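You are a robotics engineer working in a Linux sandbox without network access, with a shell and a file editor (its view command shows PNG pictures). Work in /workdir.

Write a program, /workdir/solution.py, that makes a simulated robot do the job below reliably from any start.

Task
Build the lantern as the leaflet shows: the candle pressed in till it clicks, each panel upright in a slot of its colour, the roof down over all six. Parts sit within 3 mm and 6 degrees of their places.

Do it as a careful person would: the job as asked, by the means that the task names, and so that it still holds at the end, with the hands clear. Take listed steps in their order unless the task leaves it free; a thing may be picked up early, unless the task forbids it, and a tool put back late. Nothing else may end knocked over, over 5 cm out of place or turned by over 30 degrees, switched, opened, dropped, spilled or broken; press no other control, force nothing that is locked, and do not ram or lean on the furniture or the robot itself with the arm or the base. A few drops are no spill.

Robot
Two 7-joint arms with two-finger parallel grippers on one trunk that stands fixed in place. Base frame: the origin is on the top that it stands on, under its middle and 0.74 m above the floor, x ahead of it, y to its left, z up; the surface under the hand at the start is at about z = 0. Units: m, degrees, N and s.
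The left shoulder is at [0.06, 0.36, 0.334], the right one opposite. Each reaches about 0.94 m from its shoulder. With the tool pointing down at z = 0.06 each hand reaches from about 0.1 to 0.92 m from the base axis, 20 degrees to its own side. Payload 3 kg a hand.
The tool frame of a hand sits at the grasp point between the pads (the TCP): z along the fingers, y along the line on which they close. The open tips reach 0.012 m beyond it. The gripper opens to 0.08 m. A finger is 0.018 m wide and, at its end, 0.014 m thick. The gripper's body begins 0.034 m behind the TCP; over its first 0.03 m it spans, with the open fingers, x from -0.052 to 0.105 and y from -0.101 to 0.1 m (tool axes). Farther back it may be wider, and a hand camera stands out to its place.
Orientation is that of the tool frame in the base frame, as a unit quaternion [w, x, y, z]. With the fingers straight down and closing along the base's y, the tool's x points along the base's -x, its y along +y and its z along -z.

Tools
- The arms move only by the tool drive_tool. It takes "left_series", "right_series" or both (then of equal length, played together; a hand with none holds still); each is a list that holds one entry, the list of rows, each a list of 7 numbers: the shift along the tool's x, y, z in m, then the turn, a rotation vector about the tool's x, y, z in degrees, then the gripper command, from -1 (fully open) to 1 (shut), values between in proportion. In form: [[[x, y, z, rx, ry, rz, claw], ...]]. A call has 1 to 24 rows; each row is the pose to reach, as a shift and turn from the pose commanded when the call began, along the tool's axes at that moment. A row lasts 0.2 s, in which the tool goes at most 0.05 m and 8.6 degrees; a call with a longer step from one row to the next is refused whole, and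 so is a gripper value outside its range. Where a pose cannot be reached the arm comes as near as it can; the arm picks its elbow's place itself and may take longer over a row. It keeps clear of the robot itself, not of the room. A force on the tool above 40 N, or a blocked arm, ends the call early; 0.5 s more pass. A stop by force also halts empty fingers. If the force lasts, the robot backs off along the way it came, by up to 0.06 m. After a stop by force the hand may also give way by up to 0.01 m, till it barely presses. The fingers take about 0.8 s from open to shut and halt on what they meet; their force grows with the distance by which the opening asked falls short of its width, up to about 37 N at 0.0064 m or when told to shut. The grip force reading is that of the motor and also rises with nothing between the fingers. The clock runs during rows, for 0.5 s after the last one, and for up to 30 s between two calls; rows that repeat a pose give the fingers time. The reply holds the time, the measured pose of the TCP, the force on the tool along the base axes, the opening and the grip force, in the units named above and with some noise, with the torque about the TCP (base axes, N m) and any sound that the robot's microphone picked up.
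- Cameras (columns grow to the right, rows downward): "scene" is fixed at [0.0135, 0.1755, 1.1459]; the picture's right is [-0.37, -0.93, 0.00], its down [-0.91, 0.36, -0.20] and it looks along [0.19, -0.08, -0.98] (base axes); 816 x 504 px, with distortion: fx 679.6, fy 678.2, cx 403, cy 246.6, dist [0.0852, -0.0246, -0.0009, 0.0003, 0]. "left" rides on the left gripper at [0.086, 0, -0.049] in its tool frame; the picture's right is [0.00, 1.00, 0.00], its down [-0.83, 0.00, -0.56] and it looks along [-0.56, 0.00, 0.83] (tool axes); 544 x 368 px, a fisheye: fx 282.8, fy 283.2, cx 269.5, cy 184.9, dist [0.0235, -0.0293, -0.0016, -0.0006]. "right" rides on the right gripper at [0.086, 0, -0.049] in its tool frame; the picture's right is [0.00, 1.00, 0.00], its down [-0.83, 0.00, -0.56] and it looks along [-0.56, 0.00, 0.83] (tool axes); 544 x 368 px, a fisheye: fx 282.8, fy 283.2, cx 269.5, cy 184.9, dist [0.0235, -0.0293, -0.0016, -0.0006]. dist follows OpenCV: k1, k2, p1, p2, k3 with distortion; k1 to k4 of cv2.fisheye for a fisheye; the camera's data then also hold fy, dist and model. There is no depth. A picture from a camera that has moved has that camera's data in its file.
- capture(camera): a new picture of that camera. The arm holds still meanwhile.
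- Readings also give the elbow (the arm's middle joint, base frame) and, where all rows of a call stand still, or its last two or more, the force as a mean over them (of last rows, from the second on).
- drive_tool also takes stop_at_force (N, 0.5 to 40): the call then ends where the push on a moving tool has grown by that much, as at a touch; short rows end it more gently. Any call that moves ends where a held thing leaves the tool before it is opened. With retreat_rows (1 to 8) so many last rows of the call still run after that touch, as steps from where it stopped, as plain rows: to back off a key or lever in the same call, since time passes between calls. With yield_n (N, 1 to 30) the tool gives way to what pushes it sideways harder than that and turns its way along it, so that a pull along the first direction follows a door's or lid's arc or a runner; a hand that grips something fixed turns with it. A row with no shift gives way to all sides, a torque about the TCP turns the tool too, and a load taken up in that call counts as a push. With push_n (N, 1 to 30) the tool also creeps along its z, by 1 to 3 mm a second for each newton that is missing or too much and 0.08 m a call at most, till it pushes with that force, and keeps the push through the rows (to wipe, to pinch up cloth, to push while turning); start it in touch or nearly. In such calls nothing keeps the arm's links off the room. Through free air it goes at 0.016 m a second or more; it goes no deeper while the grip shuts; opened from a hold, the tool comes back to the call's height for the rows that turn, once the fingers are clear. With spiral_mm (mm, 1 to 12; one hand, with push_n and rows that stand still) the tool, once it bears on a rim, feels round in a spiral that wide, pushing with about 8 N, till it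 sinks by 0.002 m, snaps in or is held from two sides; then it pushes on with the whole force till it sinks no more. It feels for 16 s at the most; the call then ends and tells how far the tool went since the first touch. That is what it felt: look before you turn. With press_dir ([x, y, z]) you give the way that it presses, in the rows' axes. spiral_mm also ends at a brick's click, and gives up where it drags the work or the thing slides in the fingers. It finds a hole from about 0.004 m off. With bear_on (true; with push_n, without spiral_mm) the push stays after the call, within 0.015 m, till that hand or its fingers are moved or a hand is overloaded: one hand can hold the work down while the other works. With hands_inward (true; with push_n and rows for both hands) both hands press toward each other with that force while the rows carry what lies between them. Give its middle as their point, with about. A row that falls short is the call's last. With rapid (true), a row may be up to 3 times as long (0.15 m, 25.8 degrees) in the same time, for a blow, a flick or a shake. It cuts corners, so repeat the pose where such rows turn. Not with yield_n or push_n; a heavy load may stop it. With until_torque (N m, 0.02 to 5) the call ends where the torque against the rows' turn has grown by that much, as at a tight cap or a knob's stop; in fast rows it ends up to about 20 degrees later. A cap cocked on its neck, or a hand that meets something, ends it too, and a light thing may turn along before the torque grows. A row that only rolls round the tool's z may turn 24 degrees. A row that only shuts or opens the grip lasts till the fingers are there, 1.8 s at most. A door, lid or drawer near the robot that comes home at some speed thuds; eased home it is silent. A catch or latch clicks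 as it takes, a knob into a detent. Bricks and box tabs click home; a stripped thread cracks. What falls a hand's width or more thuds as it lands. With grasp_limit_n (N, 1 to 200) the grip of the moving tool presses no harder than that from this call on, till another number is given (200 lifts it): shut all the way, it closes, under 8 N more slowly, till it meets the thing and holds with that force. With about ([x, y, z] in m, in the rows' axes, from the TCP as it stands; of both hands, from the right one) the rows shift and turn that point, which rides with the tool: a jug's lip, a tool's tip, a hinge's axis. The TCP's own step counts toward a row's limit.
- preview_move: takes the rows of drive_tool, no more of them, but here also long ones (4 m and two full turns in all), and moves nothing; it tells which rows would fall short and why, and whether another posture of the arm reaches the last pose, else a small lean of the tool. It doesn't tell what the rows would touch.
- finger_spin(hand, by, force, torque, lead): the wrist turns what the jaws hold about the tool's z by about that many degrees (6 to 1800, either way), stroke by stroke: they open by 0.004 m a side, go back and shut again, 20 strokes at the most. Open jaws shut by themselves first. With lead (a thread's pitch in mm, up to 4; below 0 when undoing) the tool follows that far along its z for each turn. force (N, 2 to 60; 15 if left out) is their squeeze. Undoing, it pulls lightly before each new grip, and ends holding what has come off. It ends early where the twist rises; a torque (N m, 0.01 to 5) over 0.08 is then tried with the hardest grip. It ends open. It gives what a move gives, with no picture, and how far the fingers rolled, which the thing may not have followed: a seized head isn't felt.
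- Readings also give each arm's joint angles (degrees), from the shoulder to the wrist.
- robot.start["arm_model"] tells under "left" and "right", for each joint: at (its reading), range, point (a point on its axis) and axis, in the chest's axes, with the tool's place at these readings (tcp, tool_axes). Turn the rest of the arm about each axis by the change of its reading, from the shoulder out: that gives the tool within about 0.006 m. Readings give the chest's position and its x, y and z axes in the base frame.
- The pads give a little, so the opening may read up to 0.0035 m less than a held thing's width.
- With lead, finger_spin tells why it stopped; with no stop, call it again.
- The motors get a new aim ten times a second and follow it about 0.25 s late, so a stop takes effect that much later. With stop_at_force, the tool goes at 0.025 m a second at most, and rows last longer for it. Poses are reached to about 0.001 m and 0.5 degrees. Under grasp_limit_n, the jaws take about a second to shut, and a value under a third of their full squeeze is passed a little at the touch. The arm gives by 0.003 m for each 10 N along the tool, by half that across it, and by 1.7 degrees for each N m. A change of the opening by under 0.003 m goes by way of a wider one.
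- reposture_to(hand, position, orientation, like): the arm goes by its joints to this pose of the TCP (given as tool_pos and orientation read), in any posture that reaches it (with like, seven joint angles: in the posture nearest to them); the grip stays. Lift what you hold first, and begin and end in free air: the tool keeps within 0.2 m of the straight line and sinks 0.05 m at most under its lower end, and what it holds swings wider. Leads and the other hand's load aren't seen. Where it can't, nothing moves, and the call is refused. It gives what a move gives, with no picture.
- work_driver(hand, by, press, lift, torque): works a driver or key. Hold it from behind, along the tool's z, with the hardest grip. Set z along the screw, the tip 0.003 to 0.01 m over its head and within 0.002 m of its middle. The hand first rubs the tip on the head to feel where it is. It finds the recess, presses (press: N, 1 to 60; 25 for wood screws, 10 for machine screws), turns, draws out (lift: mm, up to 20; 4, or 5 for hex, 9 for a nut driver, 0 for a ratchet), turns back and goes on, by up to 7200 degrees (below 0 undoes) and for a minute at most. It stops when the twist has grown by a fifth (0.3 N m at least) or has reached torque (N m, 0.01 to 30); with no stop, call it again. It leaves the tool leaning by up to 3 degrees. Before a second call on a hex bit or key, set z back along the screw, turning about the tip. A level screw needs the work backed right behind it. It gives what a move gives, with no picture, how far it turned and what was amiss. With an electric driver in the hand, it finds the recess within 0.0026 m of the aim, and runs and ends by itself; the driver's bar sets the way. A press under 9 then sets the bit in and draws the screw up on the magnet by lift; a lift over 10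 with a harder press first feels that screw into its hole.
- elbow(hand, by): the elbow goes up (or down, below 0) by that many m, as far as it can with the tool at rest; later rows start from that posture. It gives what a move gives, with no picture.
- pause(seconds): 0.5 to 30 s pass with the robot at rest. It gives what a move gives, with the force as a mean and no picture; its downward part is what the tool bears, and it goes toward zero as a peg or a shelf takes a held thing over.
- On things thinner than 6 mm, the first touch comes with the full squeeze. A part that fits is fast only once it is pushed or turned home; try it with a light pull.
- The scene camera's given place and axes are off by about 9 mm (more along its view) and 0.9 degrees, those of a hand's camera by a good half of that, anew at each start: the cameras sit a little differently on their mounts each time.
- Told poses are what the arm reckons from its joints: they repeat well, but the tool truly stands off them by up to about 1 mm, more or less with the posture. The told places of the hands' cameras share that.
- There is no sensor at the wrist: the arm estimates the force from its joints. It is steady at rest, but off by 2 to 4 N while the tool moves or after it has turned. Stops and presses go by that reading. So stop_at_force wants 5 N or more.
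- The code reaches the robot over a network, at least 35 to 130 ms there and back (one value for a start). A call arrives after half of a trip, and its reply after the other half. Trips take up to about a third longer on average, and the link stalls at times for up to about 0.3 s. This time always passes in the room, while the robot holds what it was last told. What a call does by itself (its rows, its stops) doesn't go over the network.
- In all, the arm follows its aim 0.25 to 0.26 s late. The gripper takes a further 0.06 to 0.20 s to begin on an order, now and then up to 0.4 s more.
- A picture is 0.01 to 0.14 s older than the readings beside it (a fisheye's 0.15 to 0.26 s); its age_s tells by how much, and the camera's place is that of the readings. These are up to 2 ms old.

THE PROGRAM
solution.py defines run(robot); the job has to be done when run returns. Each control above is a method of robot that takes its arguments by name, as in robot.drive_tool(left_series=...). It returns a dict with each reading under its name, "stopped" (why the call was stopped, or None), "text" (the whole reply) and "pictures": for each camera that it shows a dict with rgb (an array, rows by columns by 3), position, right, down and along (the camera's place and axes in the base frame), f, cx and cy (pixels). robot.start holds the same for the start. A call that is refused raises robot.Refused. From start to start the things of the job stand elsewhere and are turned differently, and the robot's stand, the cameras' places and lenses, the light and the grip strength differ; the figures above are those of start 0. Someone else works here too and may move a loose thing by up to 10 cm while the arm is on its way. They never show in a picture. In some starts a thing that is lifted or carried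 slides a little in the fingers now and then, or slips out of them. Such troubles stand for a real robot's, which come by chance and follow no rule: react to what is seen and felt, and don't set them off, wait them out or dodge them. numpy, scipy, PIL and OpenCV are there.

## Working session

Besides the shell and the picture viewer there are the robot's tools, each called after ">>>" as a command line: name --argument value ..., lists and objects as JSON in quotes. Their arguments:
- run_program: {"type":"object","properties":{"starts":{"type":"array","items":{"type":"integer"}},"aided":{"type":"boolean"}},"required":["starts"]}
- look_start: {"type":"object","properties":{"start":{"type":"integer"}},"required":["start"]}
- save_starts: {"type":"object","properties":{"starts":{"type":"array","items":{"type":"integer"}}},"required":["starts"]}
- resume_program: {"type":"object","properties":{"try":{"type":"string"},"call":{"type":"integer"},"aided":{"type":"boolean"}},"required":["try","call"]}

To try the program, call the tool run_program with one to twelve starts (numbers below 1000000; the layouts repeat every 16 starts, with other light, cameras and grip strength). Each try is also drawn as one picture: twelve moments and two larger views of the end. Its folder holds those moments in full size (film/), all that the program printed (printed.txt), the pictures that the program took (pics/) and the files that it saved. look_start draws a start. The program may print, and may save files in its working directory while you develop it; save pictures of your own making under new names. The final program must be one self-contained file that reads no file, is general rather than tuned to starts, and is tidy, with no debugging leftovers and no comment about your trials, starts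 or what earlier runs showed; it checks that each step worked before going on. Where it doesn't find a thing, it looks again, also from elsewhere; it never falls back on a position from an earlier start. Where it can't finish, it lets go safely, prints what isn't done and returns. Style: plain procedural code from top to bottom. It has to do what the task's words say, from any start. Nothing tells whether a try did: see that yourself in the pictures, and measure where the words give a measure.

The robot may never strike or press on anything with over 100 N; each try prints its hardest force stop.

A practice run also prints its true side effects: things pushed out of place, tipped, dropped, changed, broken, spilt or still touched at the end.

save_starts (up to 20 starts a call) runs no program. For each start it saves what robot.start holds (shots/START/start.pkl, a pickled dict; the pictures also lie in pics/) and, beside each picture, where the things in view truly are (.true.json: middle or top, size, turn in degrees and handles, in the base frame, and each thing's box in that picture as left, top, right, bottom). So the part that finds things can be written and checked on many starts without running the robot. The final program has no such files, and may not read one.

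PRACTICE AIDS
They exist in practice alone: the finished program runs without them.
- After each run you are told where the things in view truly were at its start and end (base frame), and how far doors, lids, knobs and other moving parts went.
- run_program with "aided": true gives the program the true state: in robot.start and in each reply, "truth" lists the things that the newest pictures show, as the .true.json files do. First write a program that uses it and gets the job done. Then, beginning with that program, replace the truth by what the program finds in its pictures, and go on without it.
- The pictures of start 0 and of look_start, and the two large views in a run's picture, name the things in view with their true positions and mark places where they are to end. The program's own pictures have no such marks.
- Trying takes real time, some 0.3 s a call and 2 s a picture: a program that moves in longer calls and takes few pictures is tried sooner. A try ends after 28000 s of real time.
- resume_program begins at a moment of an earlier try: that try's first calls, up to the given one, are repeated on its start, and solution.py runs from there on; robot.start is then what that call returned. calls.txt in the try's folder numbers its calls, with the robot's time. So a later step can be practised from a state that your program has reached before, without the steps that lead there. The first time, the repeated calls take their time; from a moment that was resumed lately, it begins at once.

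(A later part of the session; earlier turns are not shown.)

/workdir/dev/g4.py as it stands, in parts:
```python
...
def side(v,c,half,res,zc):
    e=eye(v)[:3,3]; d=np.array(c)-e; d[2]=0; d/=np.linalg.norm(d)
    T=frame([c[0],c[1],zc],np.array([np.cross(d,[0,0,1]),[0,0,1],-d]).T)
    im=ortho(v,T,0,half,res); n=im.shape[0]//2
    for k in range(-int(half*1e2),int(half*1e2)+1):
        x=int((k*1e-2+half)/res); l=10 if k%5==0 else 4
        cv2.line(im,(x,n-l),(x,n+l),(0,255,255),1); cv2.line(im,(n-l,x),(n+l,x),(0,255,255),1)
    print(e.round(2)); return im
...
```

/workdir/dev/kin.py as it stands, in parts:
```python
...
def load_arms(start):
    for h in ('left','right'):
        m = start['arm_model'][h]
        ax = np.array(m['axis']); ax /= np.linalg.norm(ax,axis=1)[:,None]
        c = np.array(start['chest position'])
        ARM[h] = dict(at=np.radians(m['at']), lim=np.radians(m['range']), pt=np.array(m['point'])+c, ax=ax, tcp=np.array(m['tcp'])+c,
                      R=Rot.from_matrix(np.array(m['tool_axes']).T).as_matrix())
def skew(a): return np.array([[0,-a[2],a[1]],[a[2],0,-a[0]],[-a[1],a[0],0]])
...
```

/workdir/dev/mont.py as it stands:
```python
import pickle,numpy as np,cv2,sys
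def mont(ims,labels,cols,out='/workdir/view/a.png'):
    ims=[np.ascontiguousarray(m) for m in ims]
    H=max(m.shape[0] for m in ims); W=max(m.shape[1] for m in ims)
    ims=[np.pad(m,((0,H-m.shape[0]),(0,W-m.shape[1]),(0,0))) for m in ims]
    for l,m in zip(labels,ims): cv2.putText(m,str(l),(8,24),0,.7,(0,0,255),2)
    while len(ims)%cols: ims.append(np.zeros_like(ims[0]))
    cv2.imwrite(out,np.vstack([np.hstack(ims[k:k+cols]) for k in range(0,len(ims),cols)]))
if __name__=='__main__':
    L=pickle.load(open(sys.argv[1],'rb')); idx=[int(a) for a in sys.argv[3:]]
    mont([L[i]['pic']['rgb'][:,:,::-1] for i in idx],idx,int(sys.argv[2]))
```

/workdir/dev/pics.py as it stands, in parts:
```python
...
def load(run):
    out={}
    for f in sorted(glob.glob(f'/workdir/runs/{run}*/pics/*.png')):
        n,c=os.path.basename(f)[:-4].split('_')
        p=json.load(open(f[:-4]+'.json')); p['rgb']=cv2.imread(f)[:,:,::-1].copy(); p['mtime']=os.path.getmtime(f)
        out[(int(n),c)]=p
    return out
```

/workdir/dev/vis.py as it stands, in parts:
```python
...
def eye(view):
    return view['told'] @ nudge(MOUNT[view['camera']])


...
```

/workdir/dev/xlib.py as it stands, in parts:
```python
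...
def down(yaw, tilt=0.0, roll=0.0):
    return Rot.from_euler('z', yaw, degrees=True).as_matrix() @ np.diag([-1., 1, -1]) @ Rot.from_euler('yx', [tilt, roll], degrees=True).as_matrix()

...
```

View /workdir/start0/pics/000_scene.png

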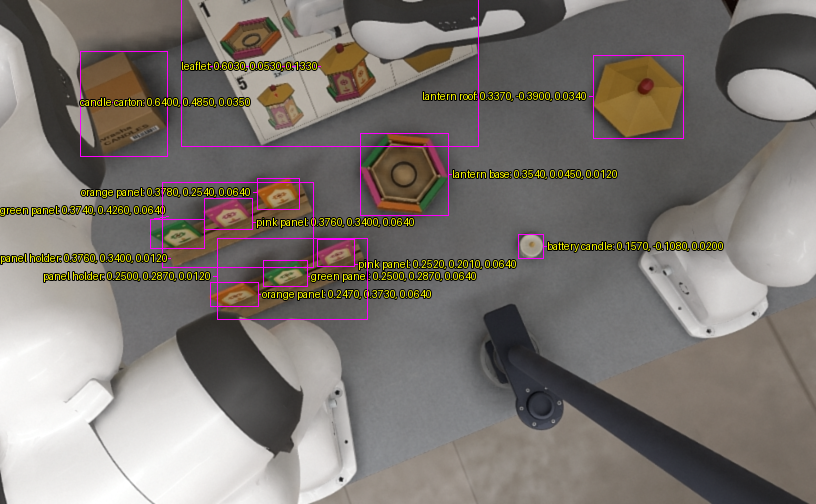

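```bash
mkdir -p /workdir/src && cd /workdir/src && cat > a_head.py <<'EOF'
"""Builds the lantern: presses the candle in, stands the six panels in their slots and puts the roof on.

Everything is found with the two hand cameras, by laying models of the parts over the pictures.
Poses are 4 x 4 matrices in the base frame; lengths are in m, angles in degrees.
"""
import cv2
import numpy as np
from scipy.sparse.csgraph import shortest_path
from scipy.spatial import ConvexHull
from scipy.spatial.transform import Rotation

HANDS = ('left', 'right')
OTHER = {'left': 'right', 'right': 'left'}
SIDE = {'left': 1, 'right': -1}
ARMS = {}    # per hand: its model, joint angles, commanded pose, opening and load
MOUNT = {}   # per hand: how far its camera sits off the told place
THINGS = []  # what is known to be on the table


class Trouble(Exception):
    """A step did not work."""


# ---------------------------------------------------------------- poses

def frame(position=(0, 0, 0), rotation=np.eye(3)):
    pose = np.eye(4)
    pose[:3, :3], pose[:3, 3] = rotation, position
    return pose


def shift(x=0.0, y=0.0, z=0.0):
    return frame((x, y, z))


def turn(axes, degrees):
    return frame(rotation=Rotation.from_euler(axes, degrees, degrees=True).as_matrix())


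def nudge(step):
    return frame(step[:3], Rotation.from_rotvec(step[3:]).as_matrix())


def inverse(pose):
    return np.linalg.inv(pose)


def apply(pose, points):
    return np.asarray(points) @ pose[:3, :3].T + pose[:3, 3]


def distance(a, b):
    return np.linalg.norm(a[:3, 3] - b[:3, 3])


def angle(a, b):
    return np.degrees(Rotation.from_matrix(a[:3, :3].T @ b[:3, :3]).magnitude())


def downward(yaw, tilt=0.0):
    """The tool pointing down. At yaw 0 its camera is on the robot's side; at tilt 34 that looks straight down."""
    return turn('z', yaw) @ turn('y', 180 + tilt)


# ---------------------------------------------------------------- shapes

def solid(corners, colour=None, spacing=0.003):
    """A convex body: its faces, and points along its edges with the two faces that meet there."""
    corners = np.array(corners, float)
    hull = ConvexHull(corners)
    normals, edges = hull.equations[:, :3], []
    for face, (simplex, neighbours) in enumerate(zip(hull.simplices, hull.neighbors)):
        for k, neighbour in enumerate(neighbours):
            if neighbour > face and normals[face] @ normals[neighbour] < 0.9999:
                a, b = corners[np.delete(simplex, k)]
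                length = np.linalg.norm(b - a)
                for t in np.linspace(0, 1, max(1, int(length / spacing)) + 2)[1:-1]:
                    edges.append([a + t * (b - a), (b - a) / length, normals[face], normals[neighbour]])
    return dict(colour=colour, corners=corners, planes=np.unique(hull.equations.round(7), axis=0), edges=np.array(edges))


def ring(radius, z, sides, phase=0.0):
    angles = (np.arange(sides) + phase) * 2 * np.pi / sides
    return [[radius * np.cos(a), radius * np.sin(a), z] for a in angles]


def hexagon(apothem, z):
    return ring(apothem / np.cos(np.pi / 6), z, 6)


def box(low, high, colour=None, spacing=0.003):
    return solid([[x, y, z] for x in (low[0], high[0]) for y in (low[1], high[1]) for z in (low[2], high[2])], colour, spacing)


def post(x, y, radius, top):
    return solid(apply(shift(x, y), ring(radius, -0.1, 10) + ring(radius, top, 10)), spacing=1)


# Each part's frame lies in the middle of its underside.
COLOURS = ('green', 'pink', 'orange')
RIM_PROFILE = [(0.0658, 0.006), (0.0658, 0.023), (0.0558, 0.023), (0.0542, 0.02), (0.0542, 0.006)]
SHAPES = {
    'base': [solid([hexagon(a, z)[j % 6] for a, z in RIM_PROFILE for j in (k, k + 1)], COLOURS[k % 3]) for k in range(6)]
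    + [solid(hexagon(0.0502, 0) + hexagon(0.0502, 0.02) + hexagon(0.0486, 0.023))],
    'candle': [solid(ring(0.019, 0, 32) + ring(0.019, 0.019, 32), 'white', 0.005),
               solid(ring(0.002, 0.019, 12) + ring(0.005, 0.025, 12) + [[0, 0, 0.039]])],
    'roof': [solid(hexagon(0.069, 0.0105) + hexagon(0.012, 0.039), 'yellow'),
             solid(ring(0.011, 0.036, 24) + ring(0.011, 0.058, 24) + [[0, 0, 0.068]], 'red', 0.004)],
    'holder': [box((-0.125, -0.028, 0), (0.125, 0.028, 0.006), 'wood', 0.006),
               box((-0.125, -0.0122, 0.006), (0.125, 0.0122, 0.023), 'wood', 0.006)],
    'leaflet': [solid([[x, y, z] for y in (-0.21, 0.21) for x, z in ((0, 0), (0.134, 0.265), (0.14, 0.265), (0.19, 0))], 'white', 0.015)],
    **{colour: [box((-0.027, -0.00175, 0), (0.027, 0.00175, 0.115), colour)] for colour in COLOURS}}
FLOOR = 0.006
SLOTS = [turn('z', 30 + 60 * k) @ shift(0.0522, 0, FLOOR) @ turn('z', 90) for k in range(6)]
MAST = [post(0, 0, 0.055, 0.085), post(0, 0, 0.02, 1.3), box((-0.11, -0.035, 0), (0.09, 0.035, 0.12), spacing=1)]
FEET = [post(0.06, y, 0.08, 0.14) for y in (-0.36, 0.36)]
BACK_WALL = box((0.72, -2, -1), (2, 2, 2), spacing=9)


def add_thing(kind, pose, shape=None):
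    shape = shape or SHAPES[kind]
    hull = solid(np.vstack([part['corners'] for part in shape]), spacing=1)
    THINGS.append(dict(kind=kind, pose=pose, shape=shape, hull=hull, built=False))
    return THINGS[-1]


def things(*kinds):
    return [thing for thing in THINGS if thing['kind'] in kinds]


def all_but(*left_out):
    return [thing for thing in THINGS if not any(thing is other for other in left_out)]

EOF
cat > c_plan.py <<'EOF'

# ---------------------------------------------------------------- planning the arms' postures

# Balls (x, y, z, radius) that fill the hand, in the tool frame.
HAND_BALLS = np.array([[x, y, -0.052, 0.018] for x in (-0.014, 0.014) for y in np.linspace(-0.086, 0.086, 9)]
                      + [[0, y, -0.085, 0.032] for y in np.linspace(-0.075, 0.075, 5)]
                      + [[0.088, 0, -0.058, 0.025], [0.055, 0, -0.075, 0.025], [-0.036, 0, -0.06, 0.019], [0, 0, -0.135, 0.055]])
LOAD_BALLS = {'candle': [[0, 0, 0.012, 0.022]],
              'roof': [[*point, 0.022] for point in ring(0.058, 0.012, 12)] + [[0, 0, 0.03, 0.04]],
              **{colour: [[x, 0, z, 0.016] for x in (-0.014, 0.014) for z in (0.012, 0.04, 0.068, 0.096)] for colour in COLOURS}}
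PARKED = {hand: np.array([-80.0, -25, 0, 130, 0, 65, -45]) for hand in HANDS}


def forward(hand, joints):
    """The tool's poses and the joints' points and axes, for rows of joint angles."""
    model, joints = ARMS[hand]['model'], np.atleast_2d(joints)
    points, axes = np.zeros((2, len(joints), 7, 3))
    pose = np.tile(np.eye(4), (len(joints), 1, 1))
    for j, (point, axis) in enumerate(zip(model['points'], model['axes'])):
        rotation = pose[:, :3, :3]
        points[:, j], axes[:, j] = rotation @ point + pose[:, :3, 3], rotation @ axis
        by, cross = np.radians(joints[:, j] - model['at'][j])[:, None, None], np.cross(np.eye(3), axis)
        pose[:, :3, :3] = rotation @ (np.eye(3) + np.sin(by) * cross + (1 - np.cos(by)) * (cross @ cross))
        pose[:, :3, 3] = points[:, j] - pose[:, :3, :3] @ point
    return pose @ model['tool'], points, axes


def solve(hand, goals, joints, rounds):
    """Joint angles near the given ones that bring the tool to the goals, and which of them do."""
    low, high = ARMS[hand]['model']['range'].T + [[2.5], [-2.5]]
    for _ in range(rounds):
        poses, points, axes = forward(hand, joints)
        twist = Rotation.from_matrix(goals[..., :3, :3] @ poses[:, :3, :3].transpose(0, 2, 1)).as_rotvec()
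        error = np.hstack([goals[..., :3, 3] - poses[:, :3, 3], 0.3 * twist])[..., None]
        effect = np.concatenate([np.cross(axes, poses[:, None, :3, 3] - points), 0.3 * axes], 2)
        for _ in range(2):
            step = np.degrees(effect @ np.linalg.solve(effect.transpose(0, 2, 1) @ effect + 1e-4 * np.eye(6), error))[..., 0]
            effect = effect * ~((joints <= low) & (step < 0) | (joints >= high) & (step > 0))[..., None]
        joints = np.clip(joints + step * 20 / np.abs(step).max(1, keepdims=True).clip(20), low, high)
    return joints, np.linalg.norm(error[..., 0], axis=1) < 5e-4


def balls(hand, joints, opening, load=None):
    """Centres and radii of balls that fill the arm (the upper arm's five come first), the hand and its load."""
    poses, points, axes = forward(hand, joints)
    shoulder, upper, elbow, wrist = points[:, 1], points[:, 2], points[:, 3], points[:, 4]
    fore = axes[:, 4] * ((elbow - wrist) * axes[:, 4]).sum(1, keepdims=True)
    arm = [(shoulder + t * (upper - shoulder), 0.08) for t in (0, 0.3, 0.6, 0.9)] + [(elbow, 0.095)]
    arm += [(wrist + t * fore, 0.065) for t in (0.6, 0.85)]
    arm += [(wrist + t * fore + s * axes[:, 5], 0.06) for t in (0, 0.3) for s in (-0.045, 0.045)]
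    local = [HAND_BALLS, [[0, 0, -0.22, 0.06]]]
    local += [[[0, s * (opening / 2 + 0.006), 0.002, 0.01], [0, s * (opening / 2 + 0.01), -0.02, 0.014]] for s in (-1, 1)]
    if load:
        filling = np.array(LOAD_BALLS[load['kind']])
        local.append(np.column_stack([apply(load['in_hand'], filling[:, :3]), filling[:, 3]]))
    local = np.vstack(local)
    centres = local[:, :3] @ poses[:, :3, :3].transpose(0, 2, 1) + poses[:, None, :3, 3]
    return np.hstack([np.stack([c for c, _ in arm], 1), centres]), np.r_[[r for _, r in arm], local[:, 3]]


def clearance(hand, joints, obstacles, opening, load=None, other_joints=None):
    """The least gap between the arm and the table, the obstacles and the rest of the robot, per row of joint angles."""
    centres, radii = balls(hand, joints, opening, load)
    gaps = centres[..., 2] + 0.01
    bodies = [(part, np.eye(4)) for part in MAST + FEET + [BACK_WALL]] + [(t['hull'], t['pose']) for t in obstacles]
    for part, pose in bodies:
        planes = part['planes'] @ inverse(pose)
        gaps = np.minimum(gaps, (centres @ planes[:, :3].T + planes[:, 3]).max(2))
    other = ARMS[OTHER[hand]]
    theirs, their_radii = balls(OTHER[hand], other['joints'] if other_joints is None else other_joints, other['opening'])
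    for centre, radius in zip(theirs[0], their_radii):
        if radius > 0.02:
            gaps = np.minimum(gaps, np.linalg.norm(centres - centre, axis=2) - radius - 0.01)
    own = [(centres[:, k, None], radii[k]) for k in range(3)] + [(centres[:, 0, None] - [0, 0, z], 0.07) for z in (0.1, 0.2)]
    for centre, radius in own:
        gaps[:, 7:] = np.minimum(gaps[:, 7:], np.linalg.norm(centres[:, 7:] - centre, axis=2) - radius)
    return (gaps - radii).min(1)


def first_guesses(hand, goals):
    """Postures to start the search from: the arm facing each goal, with the elbow more or less to either side."""
    towards = goals[:, :2, 3] - ARMS[hand]['model']['points'][1, :2]
    facing = -SIDE[hand] * np.degrees(np.arctan2(towards[:, 1], towards[:, 0]))
    guesses = np.array([[[f + swing, lean, -swing, 130, 0, 60, -45] for lean, swing in ((0, 0), (25, 35), (25, -35), (-25, 35), (-25, -35))]
                        for f in facing], float).reshape(-1, 7)
    poses, _, axes = forward(hand, guesses)
    have, want = poses[:, :3, 1], np.repeat(goals[:, :3, 1], 5, 0)
    guesses[:, 6] += np.degrees(np.arctan2((np.cross(have, want) * axes[:, 6]).sum(1), (have * want).sum(1)))
    return guesses


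def postures(hand, chains, obstacles, opening, load=None, other_joints=None):
    """For each chain of tool poses the strain of its best posture (inf if there is none), and that posture at its first pose.

    A load counts at the first pose only, since the later ones bring it into touch."""
    arm, chains = ARMS[hand], np.array(chains)
    low, high = arm['model']['range'].T
    joints = first_guesses(hand, chains[:, 0])
    tries = len(joints) // len(chains)
    strain, alive = np.zeros(len(joints)), np.arange(len(joints))
    for k in range(chains.shape[1]):
        joints, reached = solve(hand, chains[alive // tries, k], joints, 12 if k else 30)
        if k == 0:
            first = joints
            reached &= [all(np.abs(q - shunned).max() > 8 for shunned in arm['shunned']) for q in joints]
        gap = clearance(hand, joints, obstacles, opening, None if k else load,
                        PARKED[OTHER[hand]] if other_joints is None else other_joints)
        room = np.minimum(joints - low, high - joints)
        cost = ((1 - room / [20, 15, 20, 14, 20, 15, 20]).clip(0) ** 2).sum(1) * 6 + (1 - (joints[:, 3] - 25) / 25).clip(0) ** 2 * 6
        cost += (joints[:, 2] / 70) ** 2 + (joints[:, 4] / 70) ** 2 + (1 - gap / 0.025).clip(0) ** 2 * 5
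        strain[alive] = np.where(reached & (gap > 0.002), np.maximum(strain[alive], cost), np.inf)
        joints, alive = joints[np.isfinite(strain[alive])], alive[np.isfinite(strain[alive])]
        if not len(alive):
            break
    best = strain.reshape(-1, tries).argmin(1) + tries * np.arange(len(chains))
    return strain[best], first[best]


def route(hand, goal):
    """Postures that lead from the present one to the goal, with free room along the straight ways between them."""
    arm = ARMS[hand]
    ends = np.array([arm['joints'], goal])
    weights = np.array([1, 1, 1, 1, 0.7, 0.7, 0.4])
    gaps = lambda joints: clearance(hand, joints, all_but(arm['load']), arm['opening'], arm['load'])
    end_gaps = gaps(ends)

    def free(a, b):
        way = np.linspace(a, b, 3 + int(np.abs((b - a) * weights).max() / 1.5))
        from_ends = np.abs((way[:, None] - ends) * weights).max(2)
        return (gaps(way) > np.minimum(0.02, (end_gaps - 0.004 + from_ends * 0.001).min(1))).all()

    if free(*ends):
        return [goal]
    between = np.linspace(*ends, 5)
    nodes = [solve(hand, shift(x, 0, z) @ forward(hand, between)[0], between, 20)[0] for x in (0, -0.08) for z in (0.05, 0.12, 0.2)]
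    scatter = np.random.default_rng(0).normal(0, 22, (150, 7))
    nodes = np.clip(np.vstack(nodes + [np.linspace(*ends, 150) + scatter]), *(arm['model']['range'].T + [[8], [-8]]))
    nodes = np.vstack([ends, nodes[gaps(nodes) > 0.025]])
    length = np.linalg.norm((nodes[:, None] - nodes) * weights, axis=2) + 20
    for _ in range(150):
        before = shortest_path(length, indices=1, return_predecessors=True)[1]
        if before[0] < 0:
            break
        path = [0]
        while path[-1] != 1:
            path.append(before[path[-1]])
        blocked = [(a, b) for a, b in zip(path, path[1:]) if not free(nodes[a], nodes[b])]
        if not blocked:
            return nodes[path[1:]]
        for a, b in blocked:
            length[a, b] = length[b, a] = np.inf
    raise Trouble('there is no free way for the %s arm' % hand)


def load_model(hand, start):
    told, chest = start['arm_model'][hand], frame(start['chest position'], np.array(start['chest axes']).T)
    axes = np.array(told['axis']) @ chest[:3, :3].T
    return dict(at=np.array(told['at']), range=np.array(told['range'], float), points=apply(chest, told['point']),
                axes=axes / np.linalg.norm(axes, axis=1, keepdims=True),
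                tool=chest @ frame(told['tcp'], Rotation.from_matrix(np.array(told['tool_axes']).T).as_matrix()))

EOF
cat > /workdir/dev/lay.py <<'EOF'
import re,pickle,numpy as np
def layouts():
    out={}
    for l in open('/workdir/truth16.txt'):
        if l.startswith('---'): cur=out.setdefault(int(l[3:]),[]); continue
        m=re.match(r'\s*(.*?) (\[.*?\]) (\[.*?\]) (\S+)',l)
        cur.append((m[1],eval(m[2]),eval(m[3]),float(m[4])))
    return out
def setup(S,n):
    s=pickle.load(open(f'/workdir/shots/{n}/start.pkl','rb'))
    S.THINGS.clear()
    for h in S.HANDS: S.ARMS[h]=dict(model=S.load_model(h,s),joints=S.PARKED[h].copy(),opening=0.08,load=None,shunned=[])
    for name,c,size,yaw in layouts()[n]:
        T=S.shift(c[0],c[1],0)@S.turn('z',yaw)
        if 'carton' in name: S.add_thing('carton',T,[S.box((-size[0]/2,-size[1]/2,0),(size[0]/2,size[1]/2,size[2]),spacing=1)])
        elif 'leaflet' in name: S.add_thing('leaflet',T@S.turn('z',90)@S.shift(-.0965))
        elif name.endswith('panel'): S.add_thing(name.split()[0],T@S.shift(z=.006))
        else: S.add_thing(name.split()[1],T)
    return s
EOF
cat > /workdir/dev/f1.py <<'EOF'
import os,time,types,sys
import numpy as np
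S=types.ModuleType('S'); exec(open('/workdir/src/a_head.py').read()+open('/workdir/src/c_plan.py').read(),S.__dict__)
from lay import *
np.set_printoptions(precision=2,suppress=True,linewidth=200)
sh=S.shift
for n in range(16):
    s=setup(S,n); t0=time.time()
    if n==0:
        for h in S.HANDS: print(h,S.forward(h,S.PARKED[h])[0][0][:3,3], S.forward(h,s[h+'_joint angles'])[0][0][:3,3],s[h+'_tool_pos'])
    B=S.things('base')[0]; out=[]
    for kind,zg,zs,op in (('candle',.02,.006,.06),('roof',.053,.111,.05)):
        t=S.things(kind)[0]; best={}
        for h in S.HANDS:
            for tilt in (0,15,-15):
                G=[sh(z=zg)@S.downward(y,tilt) for y in range(0,360,20)]
                a,_=S.postures(h,[[sh(z=d)@t['pose']@g for d in (.14,.07,0)] for g in G],S.all_but(t),op)
                b,_=S.postures(h,[[sh(z=d+zs)@B['pose']@g for d in (.14,.07,0)] for g in G],S.all_but(t,B),op)
                best[h[0],tilt]=(round(a.min(),1),round(b.min(),1))
        k=min(best,key=lambda k:sum(best[k])+abs(k[1])/10); out.append(f'{kind} {k} {best[k][0]} {best[k][1]}'+('' if sum(best[k])<3 else str({k:(float(a),float(b)) for k,(a,b) in best.items()})))
    print(n,out)
    tilts=(0,12,24,36,-12,-24)
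    G=[sh(z=.107)@S.downward(y,t) for t in tilts for y in (0,180)]
    place={h:[S.postures(h,[[sh(z=d)@B['pose']@sl@g for d in (.14,.07,0)] for g in G],S.all_but(B)+[dict(hull=S.things('green')[0]['hull'],pose=B['pose']@o) for o in S.SLOTS if o is not sl],.015)[0].reshape(-1,2).min(1) for sl in S.SLOTS] for h in S.HANDS}
    for t in S.things(*S.COLOURS):
        pick={h:S.postures(h,[[sh(z=d)@t['pose']@g for d in (.14,.07,0)] for g in G],S.all_but(t),.03)[0].reshape(-1,2).min(1) for h in S.HANDS}
        o=[]
        for k in range(6):
            if S.COLOURS[k%3]==t['kind']:
                c=np.array([pick[h]+place[h][k]+np.abs(tilts)/20 for h in S.HANDS]); i,j=np.unravel_index(c.argmin(),c.shape)
                o.append(f'slot{k} {S.HANDS[i][0]} t{tilts[j]:3d} {pick[S.HANDS[i]][j]:.1f}+{place[S.HANDS[i]][k][j]:.1f}')
        print('    ',t['kind'][:4],t['pose'][:2,3],' | '.join(o))
print(time.time()-t0)
EOF
cd /workdir/dev && timeout 550 python f1.py
```

```text
left [0.14 0.81 0.45] [0.48 0.5  0.35] [0.4806, 0.5003, 0.3496]
right [ 0.14 -0.81  0.45] [0.52 0.04 0.24] [0.5211, 0.0386, 0.2435]
0 ["candle ('l', 0) 0.7 0.0", "roof ('l', 0) 1.2 0.0"]
     gree [0.25 0.29] slot0 r t  0 1.0+0.3 | slot3 r t  0 1.0+0.3
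     gree [0.37 0.43] slot0 l t 12 1.7+0.7 | slot3 l t 12 1.7+0.7
     oran [0.25 0.37] slot2 l t  0 inf+0.3 | slot5 l t  0 inf+0.3
     oran [0.38 0.25] slot2 r t  0 0.0+0.3 | slot5 r t  0 0.0+0.3
     pink [0.25 0.2 ] slot1 r t  0 0.0+0.3 | slot4 r t  0 0.0+0.3
     pink [0.38 0.34] slot1 r t  0 0.0+0.3 | slot4 r t  0 0.0+0.3
1 ["candle ('r', 15) 3.3 0.0{('l', 0): (inf, 0.0), ('l', 15): (inf, 0.0), ('l', -15): (inf, 0.0), ('r', 0): (inf, 0.6), ('r', 15): (3.3, 0.0), ('r', -15): (3.3, 0.0)}", "roof ('l', 0) 1.4 0.0"]
     gree [0.14 0.09] slot0 l t 24 1.2+1.6 | slot3 l t 24 1.2+1.5
     gree [0.29 0.24] slot0 r t  0 0.0+0.4 | slot3 r t 12 0.0+0.7
     oran [0.14 0.17] slot2 l t 24 7.0+1.4 | slot5 l t 24 7.0+1.4
     oran [0.31 0.07] slot2 l t  0 0.0+0.3 | slot5 r t  0 0.0+0.3
     pink [0.14 0.  ] slot1 l t  0 1.7+0.3 | slot4 r t  0 1.6+0.3
     pink [0.3  0.16] slot1 r t 12 0.1+1.4 | slot4 r t  0 0.0+0.3
2 ["candle ('l', 0) 0.4 0.0", "roof ('l', 15) 0.1 0.0"]
     gree [0.28 0.25] slot0 r t  0 0.0+0.4 | slot3 r t  0 0.0+0.3
     gree [0.39 0.34] slot0 r t  0 0.0+0.4 | slot3 r t  0 0.0+0.3
     oran [0.29 0.34] slot2 r t  0 0.0+0.3 | slot5 r t  0 0.0+0.9
     oran [0.39 0.17] slot2 r t  0 0.0+0.3 | slot5 l t  0 0.0+0.3
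     pink [0.28 0.17] slot1 r t  0 0.0+0.3 | slot4 r t  0 0.0+0.3
     pink [0.39 0.26] slot1 r t  0 0.0+0.3 | slot4 r t  0 0.0+0.3
3 ["candle ('r', 15) 0.4 0.0", "roof ('l', -15) 0.4 0.0"]
     gree [0.21 0.09] slot0 r t  0 0.0+0.4 | slot3 l t 12 0.8+0.7
     gree [0.43 0.21] slot0 l t  0 0.0+0.3 | slot3 l t  0 0.0+0.3
     oran [0.22 0.17] slot2 r t 12 0.0+1.4 | slot5 r t 12 0.0+0.8
     oran [0.35 0.05] slot2 l t  0 0.0+0.3 | slot5 l t  0 0.0+0.3
     pink [ 0.2 -0. ] slot1 l t  0 0.0+0.3 | slot4 l t  0 0.0+0.3
     pink [0.39 0.13] slot1 l t  0 0.0+0.3 | slot4 l t  0 0.0+0.3
4 ["candle ('r', 0) 0.4 0.0", "roof ('l', 15) 0.0 0.0"]
     gree [0.27 0.3 ] slot0 r t  0 0.5+0.3 | slot3 r t 12 0.2+0.8
     gree [0.4  0.31] slot0 r t  0 0.0+0.3 | slot3 r t 12 0.5+0.8
     oran [0.3  0.38] slot2 r t  0 0.1+0.3 | slot5 r t  0 0.1+0.3
     oran [0.43 0.14] slot2 r t  0 0.0+0.3 | slot5 r t  0 0.0+0.3
     pink [0.23 0.22] slot1 r t  0 0.0+0.3 | slot4 r t 12 0.0+6.1
     pink [0.42 0.23] slot1 r t  0 0.0+0.3 | slot4 l t 12 0.2+1.2
5 ["candle ('l', 15) 2.0 0.0", "roof ('l', -15) 0.1 0.0"]
     gree [0.14 0.14] slot0 r t 24 1.5+1.3 | slot3 r t 24 1.5+1.3
     gree [0.39 0.18] slot0 l t  0 0.0+0.3 | slot3 l t  0 0.0+0.3
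     oran [0.17 0.22] slot2 r t 24 2.0+1.6 | slot5 r t 24 2.0+5.8
     oran [0.35 0.01] slot2 l t  0 0.0+0.3 | slot5 l t  0 0.0+0.3
     pink [0.11 0.06] slot1 l t 12 2.2+0.7 | slot4 l t 12 2.2+0.7
     pink [0.37 0.1 ] slot1 l t  0 0.0+0.3 | slot4 l t  0 0.0+0.3
6 ["candle ('l', 0) 0.7 0.0", "roof ('r', 0) 0.0 0.9"]
     gree [0.26 0.12] slot0 l t 12 0.6+0.8 | slot3 r t  0 0.0+0.3
     gree [0.38 0.2 ] slot0 l t  0 0.3+0.3 | slot3 r t  0 0.0+0.3
     oran [0.22 0.2 ] slot2 r t  0 0.0+0.3 | slot5 r t  0 0.0+5.4
     oran [0.38 0.03] slot2 l t  0 0.0+0.3 | slot5 l t  0 0.0+0.3
     pink [0.29 0.04] slot1 l t  0 0.0+0.3 | slot4 l t  0 0.0+0.3
     pink [0.38 0.11] slot1 l t  0 0.0+0.3 | slot4 l t  0 0.0+0.3
7 ["candle ('l', 15) 0.4 0.0", "roof ('r', 15) 0.0 1.6"]
     gree [0.19 0.11] slot0 r t 12 0.1+1.8 | slot3 l t 24 1.5+1.4
     gree [0.37 0.21] slot0 l t 12 0.3+0.8 | slot3 l t 12 0.3+0.8
     oran [0.21 0.19] slot2 r t 36 1.8+4.8 | slot5 r t 12 0.1+1.8
     oran [0.37 0.04] slot2 l t  0 0.0+0.3 | slot5 l t  0 0.0+0.3
     pink [0.17 0.02] slot1 l t  0 0.6+0.3 | slot4 l t  0 0.6+0.3
     pink [0.37 0.13] slot1 l t  0 0.0+0.3 | slot4 l t  0 0.0+0.3
8 ["candle ('l', 0) 0.4 0.1", "roof ('l', 0) inf 0.9{('l', 0): (inf, 0.9), ('l', 15): (inf, 0.1), ('l', -15): (inf, 0.1), ('r', 0): (inf, inf), ('r', 15): (inf, 5.0), ('r', -15): (inf, 5.0)}"]
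     gree [0.23 0.12] slot0 l t 12 2.0+0.8 | slot3 l t 12 2.0+0.9
     gree [0.35 0.26] slot0 l t 12 2.2+0.8 | slot3 l t 12 2.2+0.9
     oran [0.22 0.21] slot2 r t  0 0.0+5.7 | slot5 l t  0 inf+inf
     oran [0.37 0.08] slot2 l t  0 0.0+0.3 | slot5 l t 36 0.7+3.8
     pink [0.25 0.04] slot1 l t  0 0.0+0.3 | slot4 r t 24 1.2+5.5
     pink [0.36 0.17] slot1 l t  0 0.7+0.3 | slot4 r t 24 1.2+5.5
9 ["candle ('l', 0) 0.4 0.1", "roof ('r', -15) 0.2 5.8{('l', 0): (inf, 1.9), ('l', 15): (inf, 0.1), ('l', -15): (inf, 0.1), ('r', 0): (4.6, inf), ('r', 15): (0.3, 5.8), ('r', -15): (0.2, 5.8)}"]
     gree [0.17 0.11] slot0 r t 24 2.7+7.8 | slot3 l t 24 1.5+1.3
     gree [0.35 0.26] slot0 r t 36 0.8+5.5 | slot3 l t 12 1.7+0.7
     oran [0.17 0.2 ] slot2 l t 24 7.5+1.6 | slot5 r t 12 1.2+6.8
     oran [0.4 0.1] slot2 l t  0 0.0+0.3 | slot5 l t 24 0.1+1.9
     pink [0.18 0.03] slot1 l t  0 0.6+inf | slot4 l t  0 0.6+0.3
     pink [0.38 0.18] slot1 l t  0 0.2+inf | slot4 l t  0 0.2+0.3
10 ["candle ('r', 15) 0.4 0.0", "roof ('l', -15) 3.8 0.0{('l', 0): (inf, 0.0), ('l', 15): (3.9, 0.0), ('l', -15): (3.8, 0.0), ('r', 0): (inf, 2.8), ('r', 15): (inf, 0.0), ('r', -15): (inf, 0.0)}"]
     gree [0.27 0.28] slot0 r t 12 0.6+4.7 | slot3 r t  0 0.0+0.5
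     gree [0.38 0.35] slot0 l t  0 3.0+0.3 | slot3 r t  0 0.0+0.5
     oran [0.25 0.37] slot2 r t 24 7.8+1.6 | slot5 r t 24 7.8+3.3
     oran [0.38 0.17] slot2 l t  0 0.0+0.3 | slot5 l t  0 0.0+0.3
     pink [0.3 0.2] slot1 r t 12 0.1+0.8 | slot4 r t 12 0.1+0.9
     pink [0.38 0.26] slot1 r t 12 0.1+0.8 | slot4 r t 12 0.1+0.9
11 ["candle ('l', -15) 0.7 0.0", "roof ('l', -15) 0.1 0.0"]
     gree [0.28 0.16] slot0 r t  0 0.0+0.3 | slot3 r t 12 0.1+0.8
     gree [0.4  0.29] slot0 r t  0 0.0+0.3 | slot3 l t  0 1.1+0.3
     oran [0.31 0.24] slot2 r t 12 0.1+3.7 | slot5 r t  0 0.0+0.3
     oran [0.39 0.12] slot2 l t  0 0.0+0.3 | slot5 r t  0 0.0+0.3
     pink [0.26 0.08] slot1 r t-12 0.0+0.7 | slot4 r t  0 0.0+0.3
     pink [0.4  0.21] slot1 l t  0 0.1+0.3 | slot4 r t  0 0.0+0.3
12 ["candle ('l', 0) 0.4 0.0", "roof ('r', 15) 6.2 0.5{('l', 0): (inf, 0.0), ('l', 15): (inf, 0.0), ('l', -15): (inf, 0.0), ('r', 0): (inf, 5.0), ('r', 15): (6.2, 0.5), ('r', -15): (6.2, 0.5)}"]
     gree [0.18 0.06] slot0 l t 12 0.3+0.7 | slot3 r t  0 0.0+1.5
     gree [0.4  0.21] slot0 l t  0 0.0+0.3 | slot3 l t  0 0.0+0.3
     oran [0.15 0.14] slot2 l t 24 3.8+1.5 | slot5 l t 24 3.8+1.5
     oran [0.37 0.04] slot2 l t  0 0.0+0.3 | slot5 l t  0 0.0+0.3
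     pink [ 0.21 -0.02] slot1 l t  0 0.0+0.3 | slot4 l t  0 0.0+0.3
     pink [0.39 0.12] slot1 l t  0 0.0+0.3 | slot4 l t  0 0.0+0.3
13 ["candle ('l', 0) 0.4 0.0", "roof ('l', -15) 1.4 0.0"]
     gree [0.27 0.14] slot0 r t 12 0.1+0.7 | slot3 r t 12 0.1+0.7
     gree [0.39 0.16] slot0 l t  0 0.0+0.3 | slot3 l t  0 0.0+0.3
     oran [0.27 0.23] slot2 r t 24 0.3+1.7 | slot5 r t  0 0.0+0.3
     oran [ 0.43 -0.01] slot2 l t  0 0.0+0.3 | slot5 l t  0 0.0+0.3
     pink [0.27 0.06] slot1 l t  0 0.1+0.3 | slot4 r t  0 0.0+0.3
     pink [0.41 0.07] slot1 l t  0 0.0+0.3 | slot4 r t  0 0.0+0.3
14 ["candle ('l', 0) 0.4 0.0", "roof ('r', 15) 0.1 0.8"]
     gree [0.23 0.16] slot0 r t 12 0.1+1.8 | slot3 r t 12 0.1+3.1
     gree [0.42 0.15] slot0 l t  0 0.0+0.3 | slot3 l t  0 0.0+0.3
     oran [0.21 0.24] slot2 r t  0 0.4+2.5 | slot5 r t 24 3.6+3.8
     oran [ 0.45 -0.01] slot2 l t  0 0.0+0.3 | slot5 l t  0 0.0+0.3
     pink [0.24 0.07] slot1 l t 12 0.0+0.7 | slot4 l t 12 0.0+0.7
     pink [0.43 0.07] slot1 l t  0 0.0+0.3 | slot4 l t  0 0.0+0.6
15 ["candle ('l', -15) 0.9 0.0", "roof ('r', 15) 6.3 3.2{('l', 0): (inf, 0.0), ('l', 15): (inf, 0.0), ('l', -15): (inf, 0.0), ('r', 0): (inf, inf), ('r', 15): (6.3, 3.2), ('r', -15): (6.4, 3.2)}"]
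     gree [0.14 0.01] slot0 l t  0 2.6+0.6 | slot3 l t  0 2.6+0.3
     gree [0.27 0.18] slot0 l t 24 1.8+1.4 | slot3 r t 24 0.4+2.3
     oran [0.12 0.09] slot2 l t 24 1.4+1.4 | slot5 l t 12 3.9+1.0
     oran [0.32 0.02] slot2 l t  0 0.0+0.3 | slot5 l t  0 0.0+0.3
     pink [ 0.16 -0.07] slot1 l t  0 1.5+0.3 | slot4 l t  0 1.5+0.3
     pink [0.3 0.1] slot1 l t  0 1.0+0.3 | slot4 l t  0 1.0+0.3
2.391148805618286
```

```bash
cd /workdir/src && cat > b_see.py <<'EOF'

# ---------------------------------------------------------------- seeing

# Hue, half width of the hue band, least and most saturation.
PAINT = {'pink': (328, 22, 0.38, 1.05), 'green': (135, 35, 0.33, 1.05), 'orange': (26, 11, 0.66, 1.05),
         'yellow': (43, 9, 0.55, 1.05), 'red': (0, 12, 0.5, 1.05), 'wood': (33, 12, 0.22, 0.62)}
# How far a fit may move a part along and about (in radians) its own axes.
ON_TABLE = np.array([0.05, 0.05, 1e-5, 1e-5, 1e-5, 1.0])


def balanced(rgb):
    """The picture with its colour cast taken out, so that the table is grey."""
    image = cv2.GaussianBlur(np.asarray(rgb, np.float32), (0, 0), 0.6)
    pixels = image[::4, ::4].reshape(-1, 3)
    pixels = pixels[(pixels.min(1) > 45) & (pixels.max(1) < 235)]
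    gain = np.ones(3, np.float32)
    for spread in (0.3, 0.15, 0.1):
        tinted = pixels * gain
        grey = tinted[np.ptp(tinted, axis=1) < spread * tinted.max(1)]
        if len(grey) > 100:
            gain /= np.median(grey / grey.mean(1, keepdims=True), axis=0)
    return image * gain


def make_view(hand, picture):
    axes = Rotation.from_matrix(np.array([picture[k] for k in ('right', 'down', 'along')]).T).as_matrix()
    return dict(picture, hand=hand, told=frame(picture['position'], axes), image=balanced(picture['rgb']))


def eye(view):
    return view['told'] @ nudge(MOUNT[view['hand']])


def lens(view, points):
    """The pixels of points that are given in the fisheye camera's own axes."""
    k, off_axis = view['dist'], np.hypot(points[..., 0], points[..., 1]) + 1e-9
    theta = np.arctan2(off_axis, points[..., 2])
    square = np.minimum(theta, 1.2) ** 2
    scale = theta * (1 + square * (k[0] + square * (k[1] + square * (k[2] + square * k[3])))) / off_axis
    return points[..., :2] * scale[..., None] * [view['f'], view['fy']] + [view['cx'], view['cy']]


def project(view, points):
    return lens(view, apply(inverse(eye(view)), points))


def sample(image, pixels):
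    pixels = np.ascontiguousarray(pixels, np.float32)
    return cv2.remap(image, pixels[..., 0], pixels[..., 1], cv2.INTER_LINEAR)


def in_picture(view, pixels):
    size = np.array(view['image'].shape[1::-1])
    inside = ((pixels > 3) & (pixels < size - 4)).all(-1)
    return inside & (np.linalg.norm(pixels - [view['cx'], view['cy']], axis=-1) < 1.02 * view['f'])


def ramp(x):
    return np.clip(0.5 + x, 0, 1)


def likeness(rgb, colour):
    """How much, from 0 to 1, each pixel looks like a colour."""
    hsv = cv2.cvtColor(np.asarray(rgb, np.float32).reshape(1, -1, 3), cv2.COLOR_RGB2HSV).reshape(rgb.shape)
    hue, saturation, value = hsv[..., 0], hsv[..., 1], hsv[..., 2]
    if colour == 'white':
        return ramp((0.3 - saturation) / 0.1) * ramp((value - 70) / 20)
    middle, width, least, most = PAINT[colour]
    off = np.abs((hue - middle + 180) % 360 - 180)
    return ramp((width - off) / 6) * ramp((saturation - least) / 0.1) * ramp((most - saturation) / 0.1) * ramp((value - 35) / 20)


def hidden(points, origin, bodies):
    """Which points lie behind one of the bodies (shape, pose) as seen from the origin."""
    behind = np.zeros(len(points), bool)
    for shape, pose in bodies:
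        local, source = apply(inverse(pose), points), apply(inverse(pose), origin)
        for part in shape:
            normals, offsets = part['planes'][:, :3], part['planes'][:, 3] + 0.0003
            a, b = local @ normals.T + offsets, source @ normals.T + offsets
            crossing = a / np.where(a == b, 1e-12, a - b)
            enter = np.where(a > 0, np.where(b > 0, 2, crossing), 0).max(1)
            behind |= enter < np.where((a <= 0) & (b > 0), crossing, 1).min(1)
    return behind


def outline(view, shape, pose, others):
    """The visible points on the outlines of a shape's coloured bodies, their pixels, outward normals there and colours."""
    to_camera = inverse(eye(view)) @ pose
    painted = [part for part in shape if part['colour']]
    points, along, left, right = np.vstack([part['edges'] for part in painted]).transpose(1, 0, 2)
    colours = np.concatenate([[part['colour']] * len(part['edges']) for part in painted])
    rays = inverse(to_camera)[:3, 3] - points
    pixels, ahead, aside = (lens(view, apply(to_camera, points + 1e-4 * step)) for step in (0, along, left + right))
    normals = (ahead - pixels)[:, ::-1] * [1, -1]
    normals *= (np.sign(((aside - pixels) * normals).sum(1)) / (np.linalg.norm(normals, axis=1) + 1e-12))[:, None]
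    seen = (((rays * left).sum(1) > 0) != ((rays * right).sum(1) > 0)) & in_picture(view, pixels)
    seen[seen] = ~hidden(apply(pose, points[seen]), eye(view)[:3, 3], [(shape, pose), *others, *view.get('fingers', ())])
    return points[seen], pixels[seen], normals[seen], colours[seen]


def find_edges(view, pixels, normals, colours, reach):
    """How many pixels along each normal the picture shows an edge of that colour, and whether it shows one."""
    steps = np.arange(-reach - 2, reach + 2.01, 0.5)
    lines = pixels[:, None] + steps[None, :, None] * normals[:, None]
    rgb = sum(sample(view['image'], lines + k * normals[:, None, ::-1] * [1, -1]) for k in (-1, 0, 1)) / 3
    like = np.zeros(rgb.shape[:2])
    for colour in set(colours):
        like[colours == colour] = likeness(rgb[colours == colour], colour)
    darker_outside = rgb[:, :-8].sum(2) > rgb[:, 8:].sum(2)
    match = like[:, :-8] * np.where((colours == 'white')[:, None], darker_outside, 1.1 - like[:, 8:])
    steps, slope = steps[4:-4], np.linalg.norm(rgb[:, 5:-3] - rgb[:, 3:-5], axis=2)
    peak = np.pad((slope[:, 1:-1] >= slope[:, :-2]) & (slope[:, 1:-1] > slope[:, 2:]), ((0, 0), (1, 1)))
    best = (peak * match * np.minimum(slope, 25) * np.exp(-(steps / reach) ** 2)).argmax(1).clip(1, len(steps) - 2)
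    rows = np.arange(len(best))
    before, top, after = (slope[rows, best + k] for k in (-1, 0, 1))
    found = peak[rows, best] & (match[rows, best] > 0.3) & (top > 6)
    return steps[best] + 0.25 * (before - after) / np.minimum(before - 2 * top + after, -1e-6), found


def fit(views, shape, pose, others=(), freedom=ON_TABLE, reaches=(8, 5, 3, 2, 2), calibrate=None):
    """Moves a shape till its outline lies on the pictures' edges; with calibrate, that hand's camera moves too.

    Returns the pose and, per view, the share of the outline that lies on edges."""
    spread = np.r_[freedom, [0.005] * 3 + [0.01] * 3] if calibrate else freedom
    state = np.r_[np.zeros(6), MOUNT[calibrate]] if calibrate else np.zeros(6)
    others = [(thing['shape'], thing['pose']) for thing in others]

    def misfits(state, matches):
        mounts = {**MOUNT, calibrate: state[6:]}
        return [((lens(view, apply(inverse(view['told'] @ nudge(mounts[view['hand']])) @ pose @ nudge(state[:6]), points)) - pixels)
                 * normals).sum(1) for view, (points, pixels, normals) in zip(views, matches)]

    for reach in reaches:
        matches, totals = [], []
        for view in views:
            points, pixels, normals, colours = outline(view, shape, pose @ nudge(state[:6]), others)
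            offsets, found = find_edges(view, pixels, normals, colours, reach) if len(points) else np.zeros((2, 0), bool)
            matches.append((points[found], (pixels + offsets[:, None] * normals)[found], normals[found]))
            totals.append(max(len(points), 15))
        error = np.concatenate(misfits(state, matches))
        slopes = np.stack([(np.concatenate(misfits(state + 1e-5 * e, matches)) - error) / 1e-5 for e in np.eye(len(state))], 1)
        step = np.zeros(len(state))
        for scale in np.geomspace(reach, max(0.5, reach / 5), 5):
            weighted = slopes.T / (1 + ((error + slopes @ step) / scale) ** 2) ** 2
            step = -np.linalg.solve(weighted @ slopes + np.diag(spread ** -2.0), weighted @ error + state / spread ** 2)
        state = state + step
        if calibrate:
            MOUNT[calibrate] = state[6:]
    return pose @ nudge(state[:6]), np.array([(np.abs(e) < 1.2).sum() for e in misfits(state, matches)]) / totals

EOF
cd /workdir/dev && cat > lib.py <<'EOF'
import types,glob,numpy as np,cv2,pickle,json,os,sys
from mont import mont
np.set_printoptions(precision=3,suppress=True,linewidth=200)
def build(parts=None):
    S=types.ModuleType('S')
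    src=''.join(open(f).read() for f in sorted(glob.glob('/workdir/src/[a-z]_*.py')) if parts is None or os.path.basename(f)[0] in parts)
    open('/tmp/S.py','w').write(src)
    exec(compile(src,'/tmp/S.py','exec'),S.__dict__)
    S.MOUNT.update(left=np.zeros(6),right=np.zeros(6))
    return S
def scene_px(p,pts):
    R=np.array([p[k] for k in ('right','down','along')]); c=(np.array(pts)-p['position'])@R.T
    uv,_=cv2.projectPoints(c,np.zeros(3),np.zeros(3),np.array([[p['f'],0,p['cx']],[0,p['fy'],p['cy']],[0,0,1]]),np.array(p['dist']))
    return uv[:,0],c[:,2]
EOF
cat > f2.py <<'EOF'
from lib import *; from lay import *
S=build('abc')
ims=[]
for n in (1,3,5,6,9,12):
    s=setup(S,n); p=s['pictures']['scene']; im=p['rgb'][:,:,::-1].copy()
    for h in S.HANDS:
        c,r=S.balls(h,np.array(s[h+'_joint angles']),0.08); uv,z=scene_px(p,c[0])
        for k,(u,zz,rr) in enumerate(zip(uv,z,r)):
            if zz>0.1 and rr>.024 and np.abs(u).max()<2000: cv2.circle(im,tuple(int(a) for a in u),int(rr/zz*p['f']),(0,0,255) if k in (8,10) else (0,200,0),1)
    ims.append(im)
mont(ims,(1,3,5,6,9,12),2)
EOF
python f2.py
```

```text
(no output)
```

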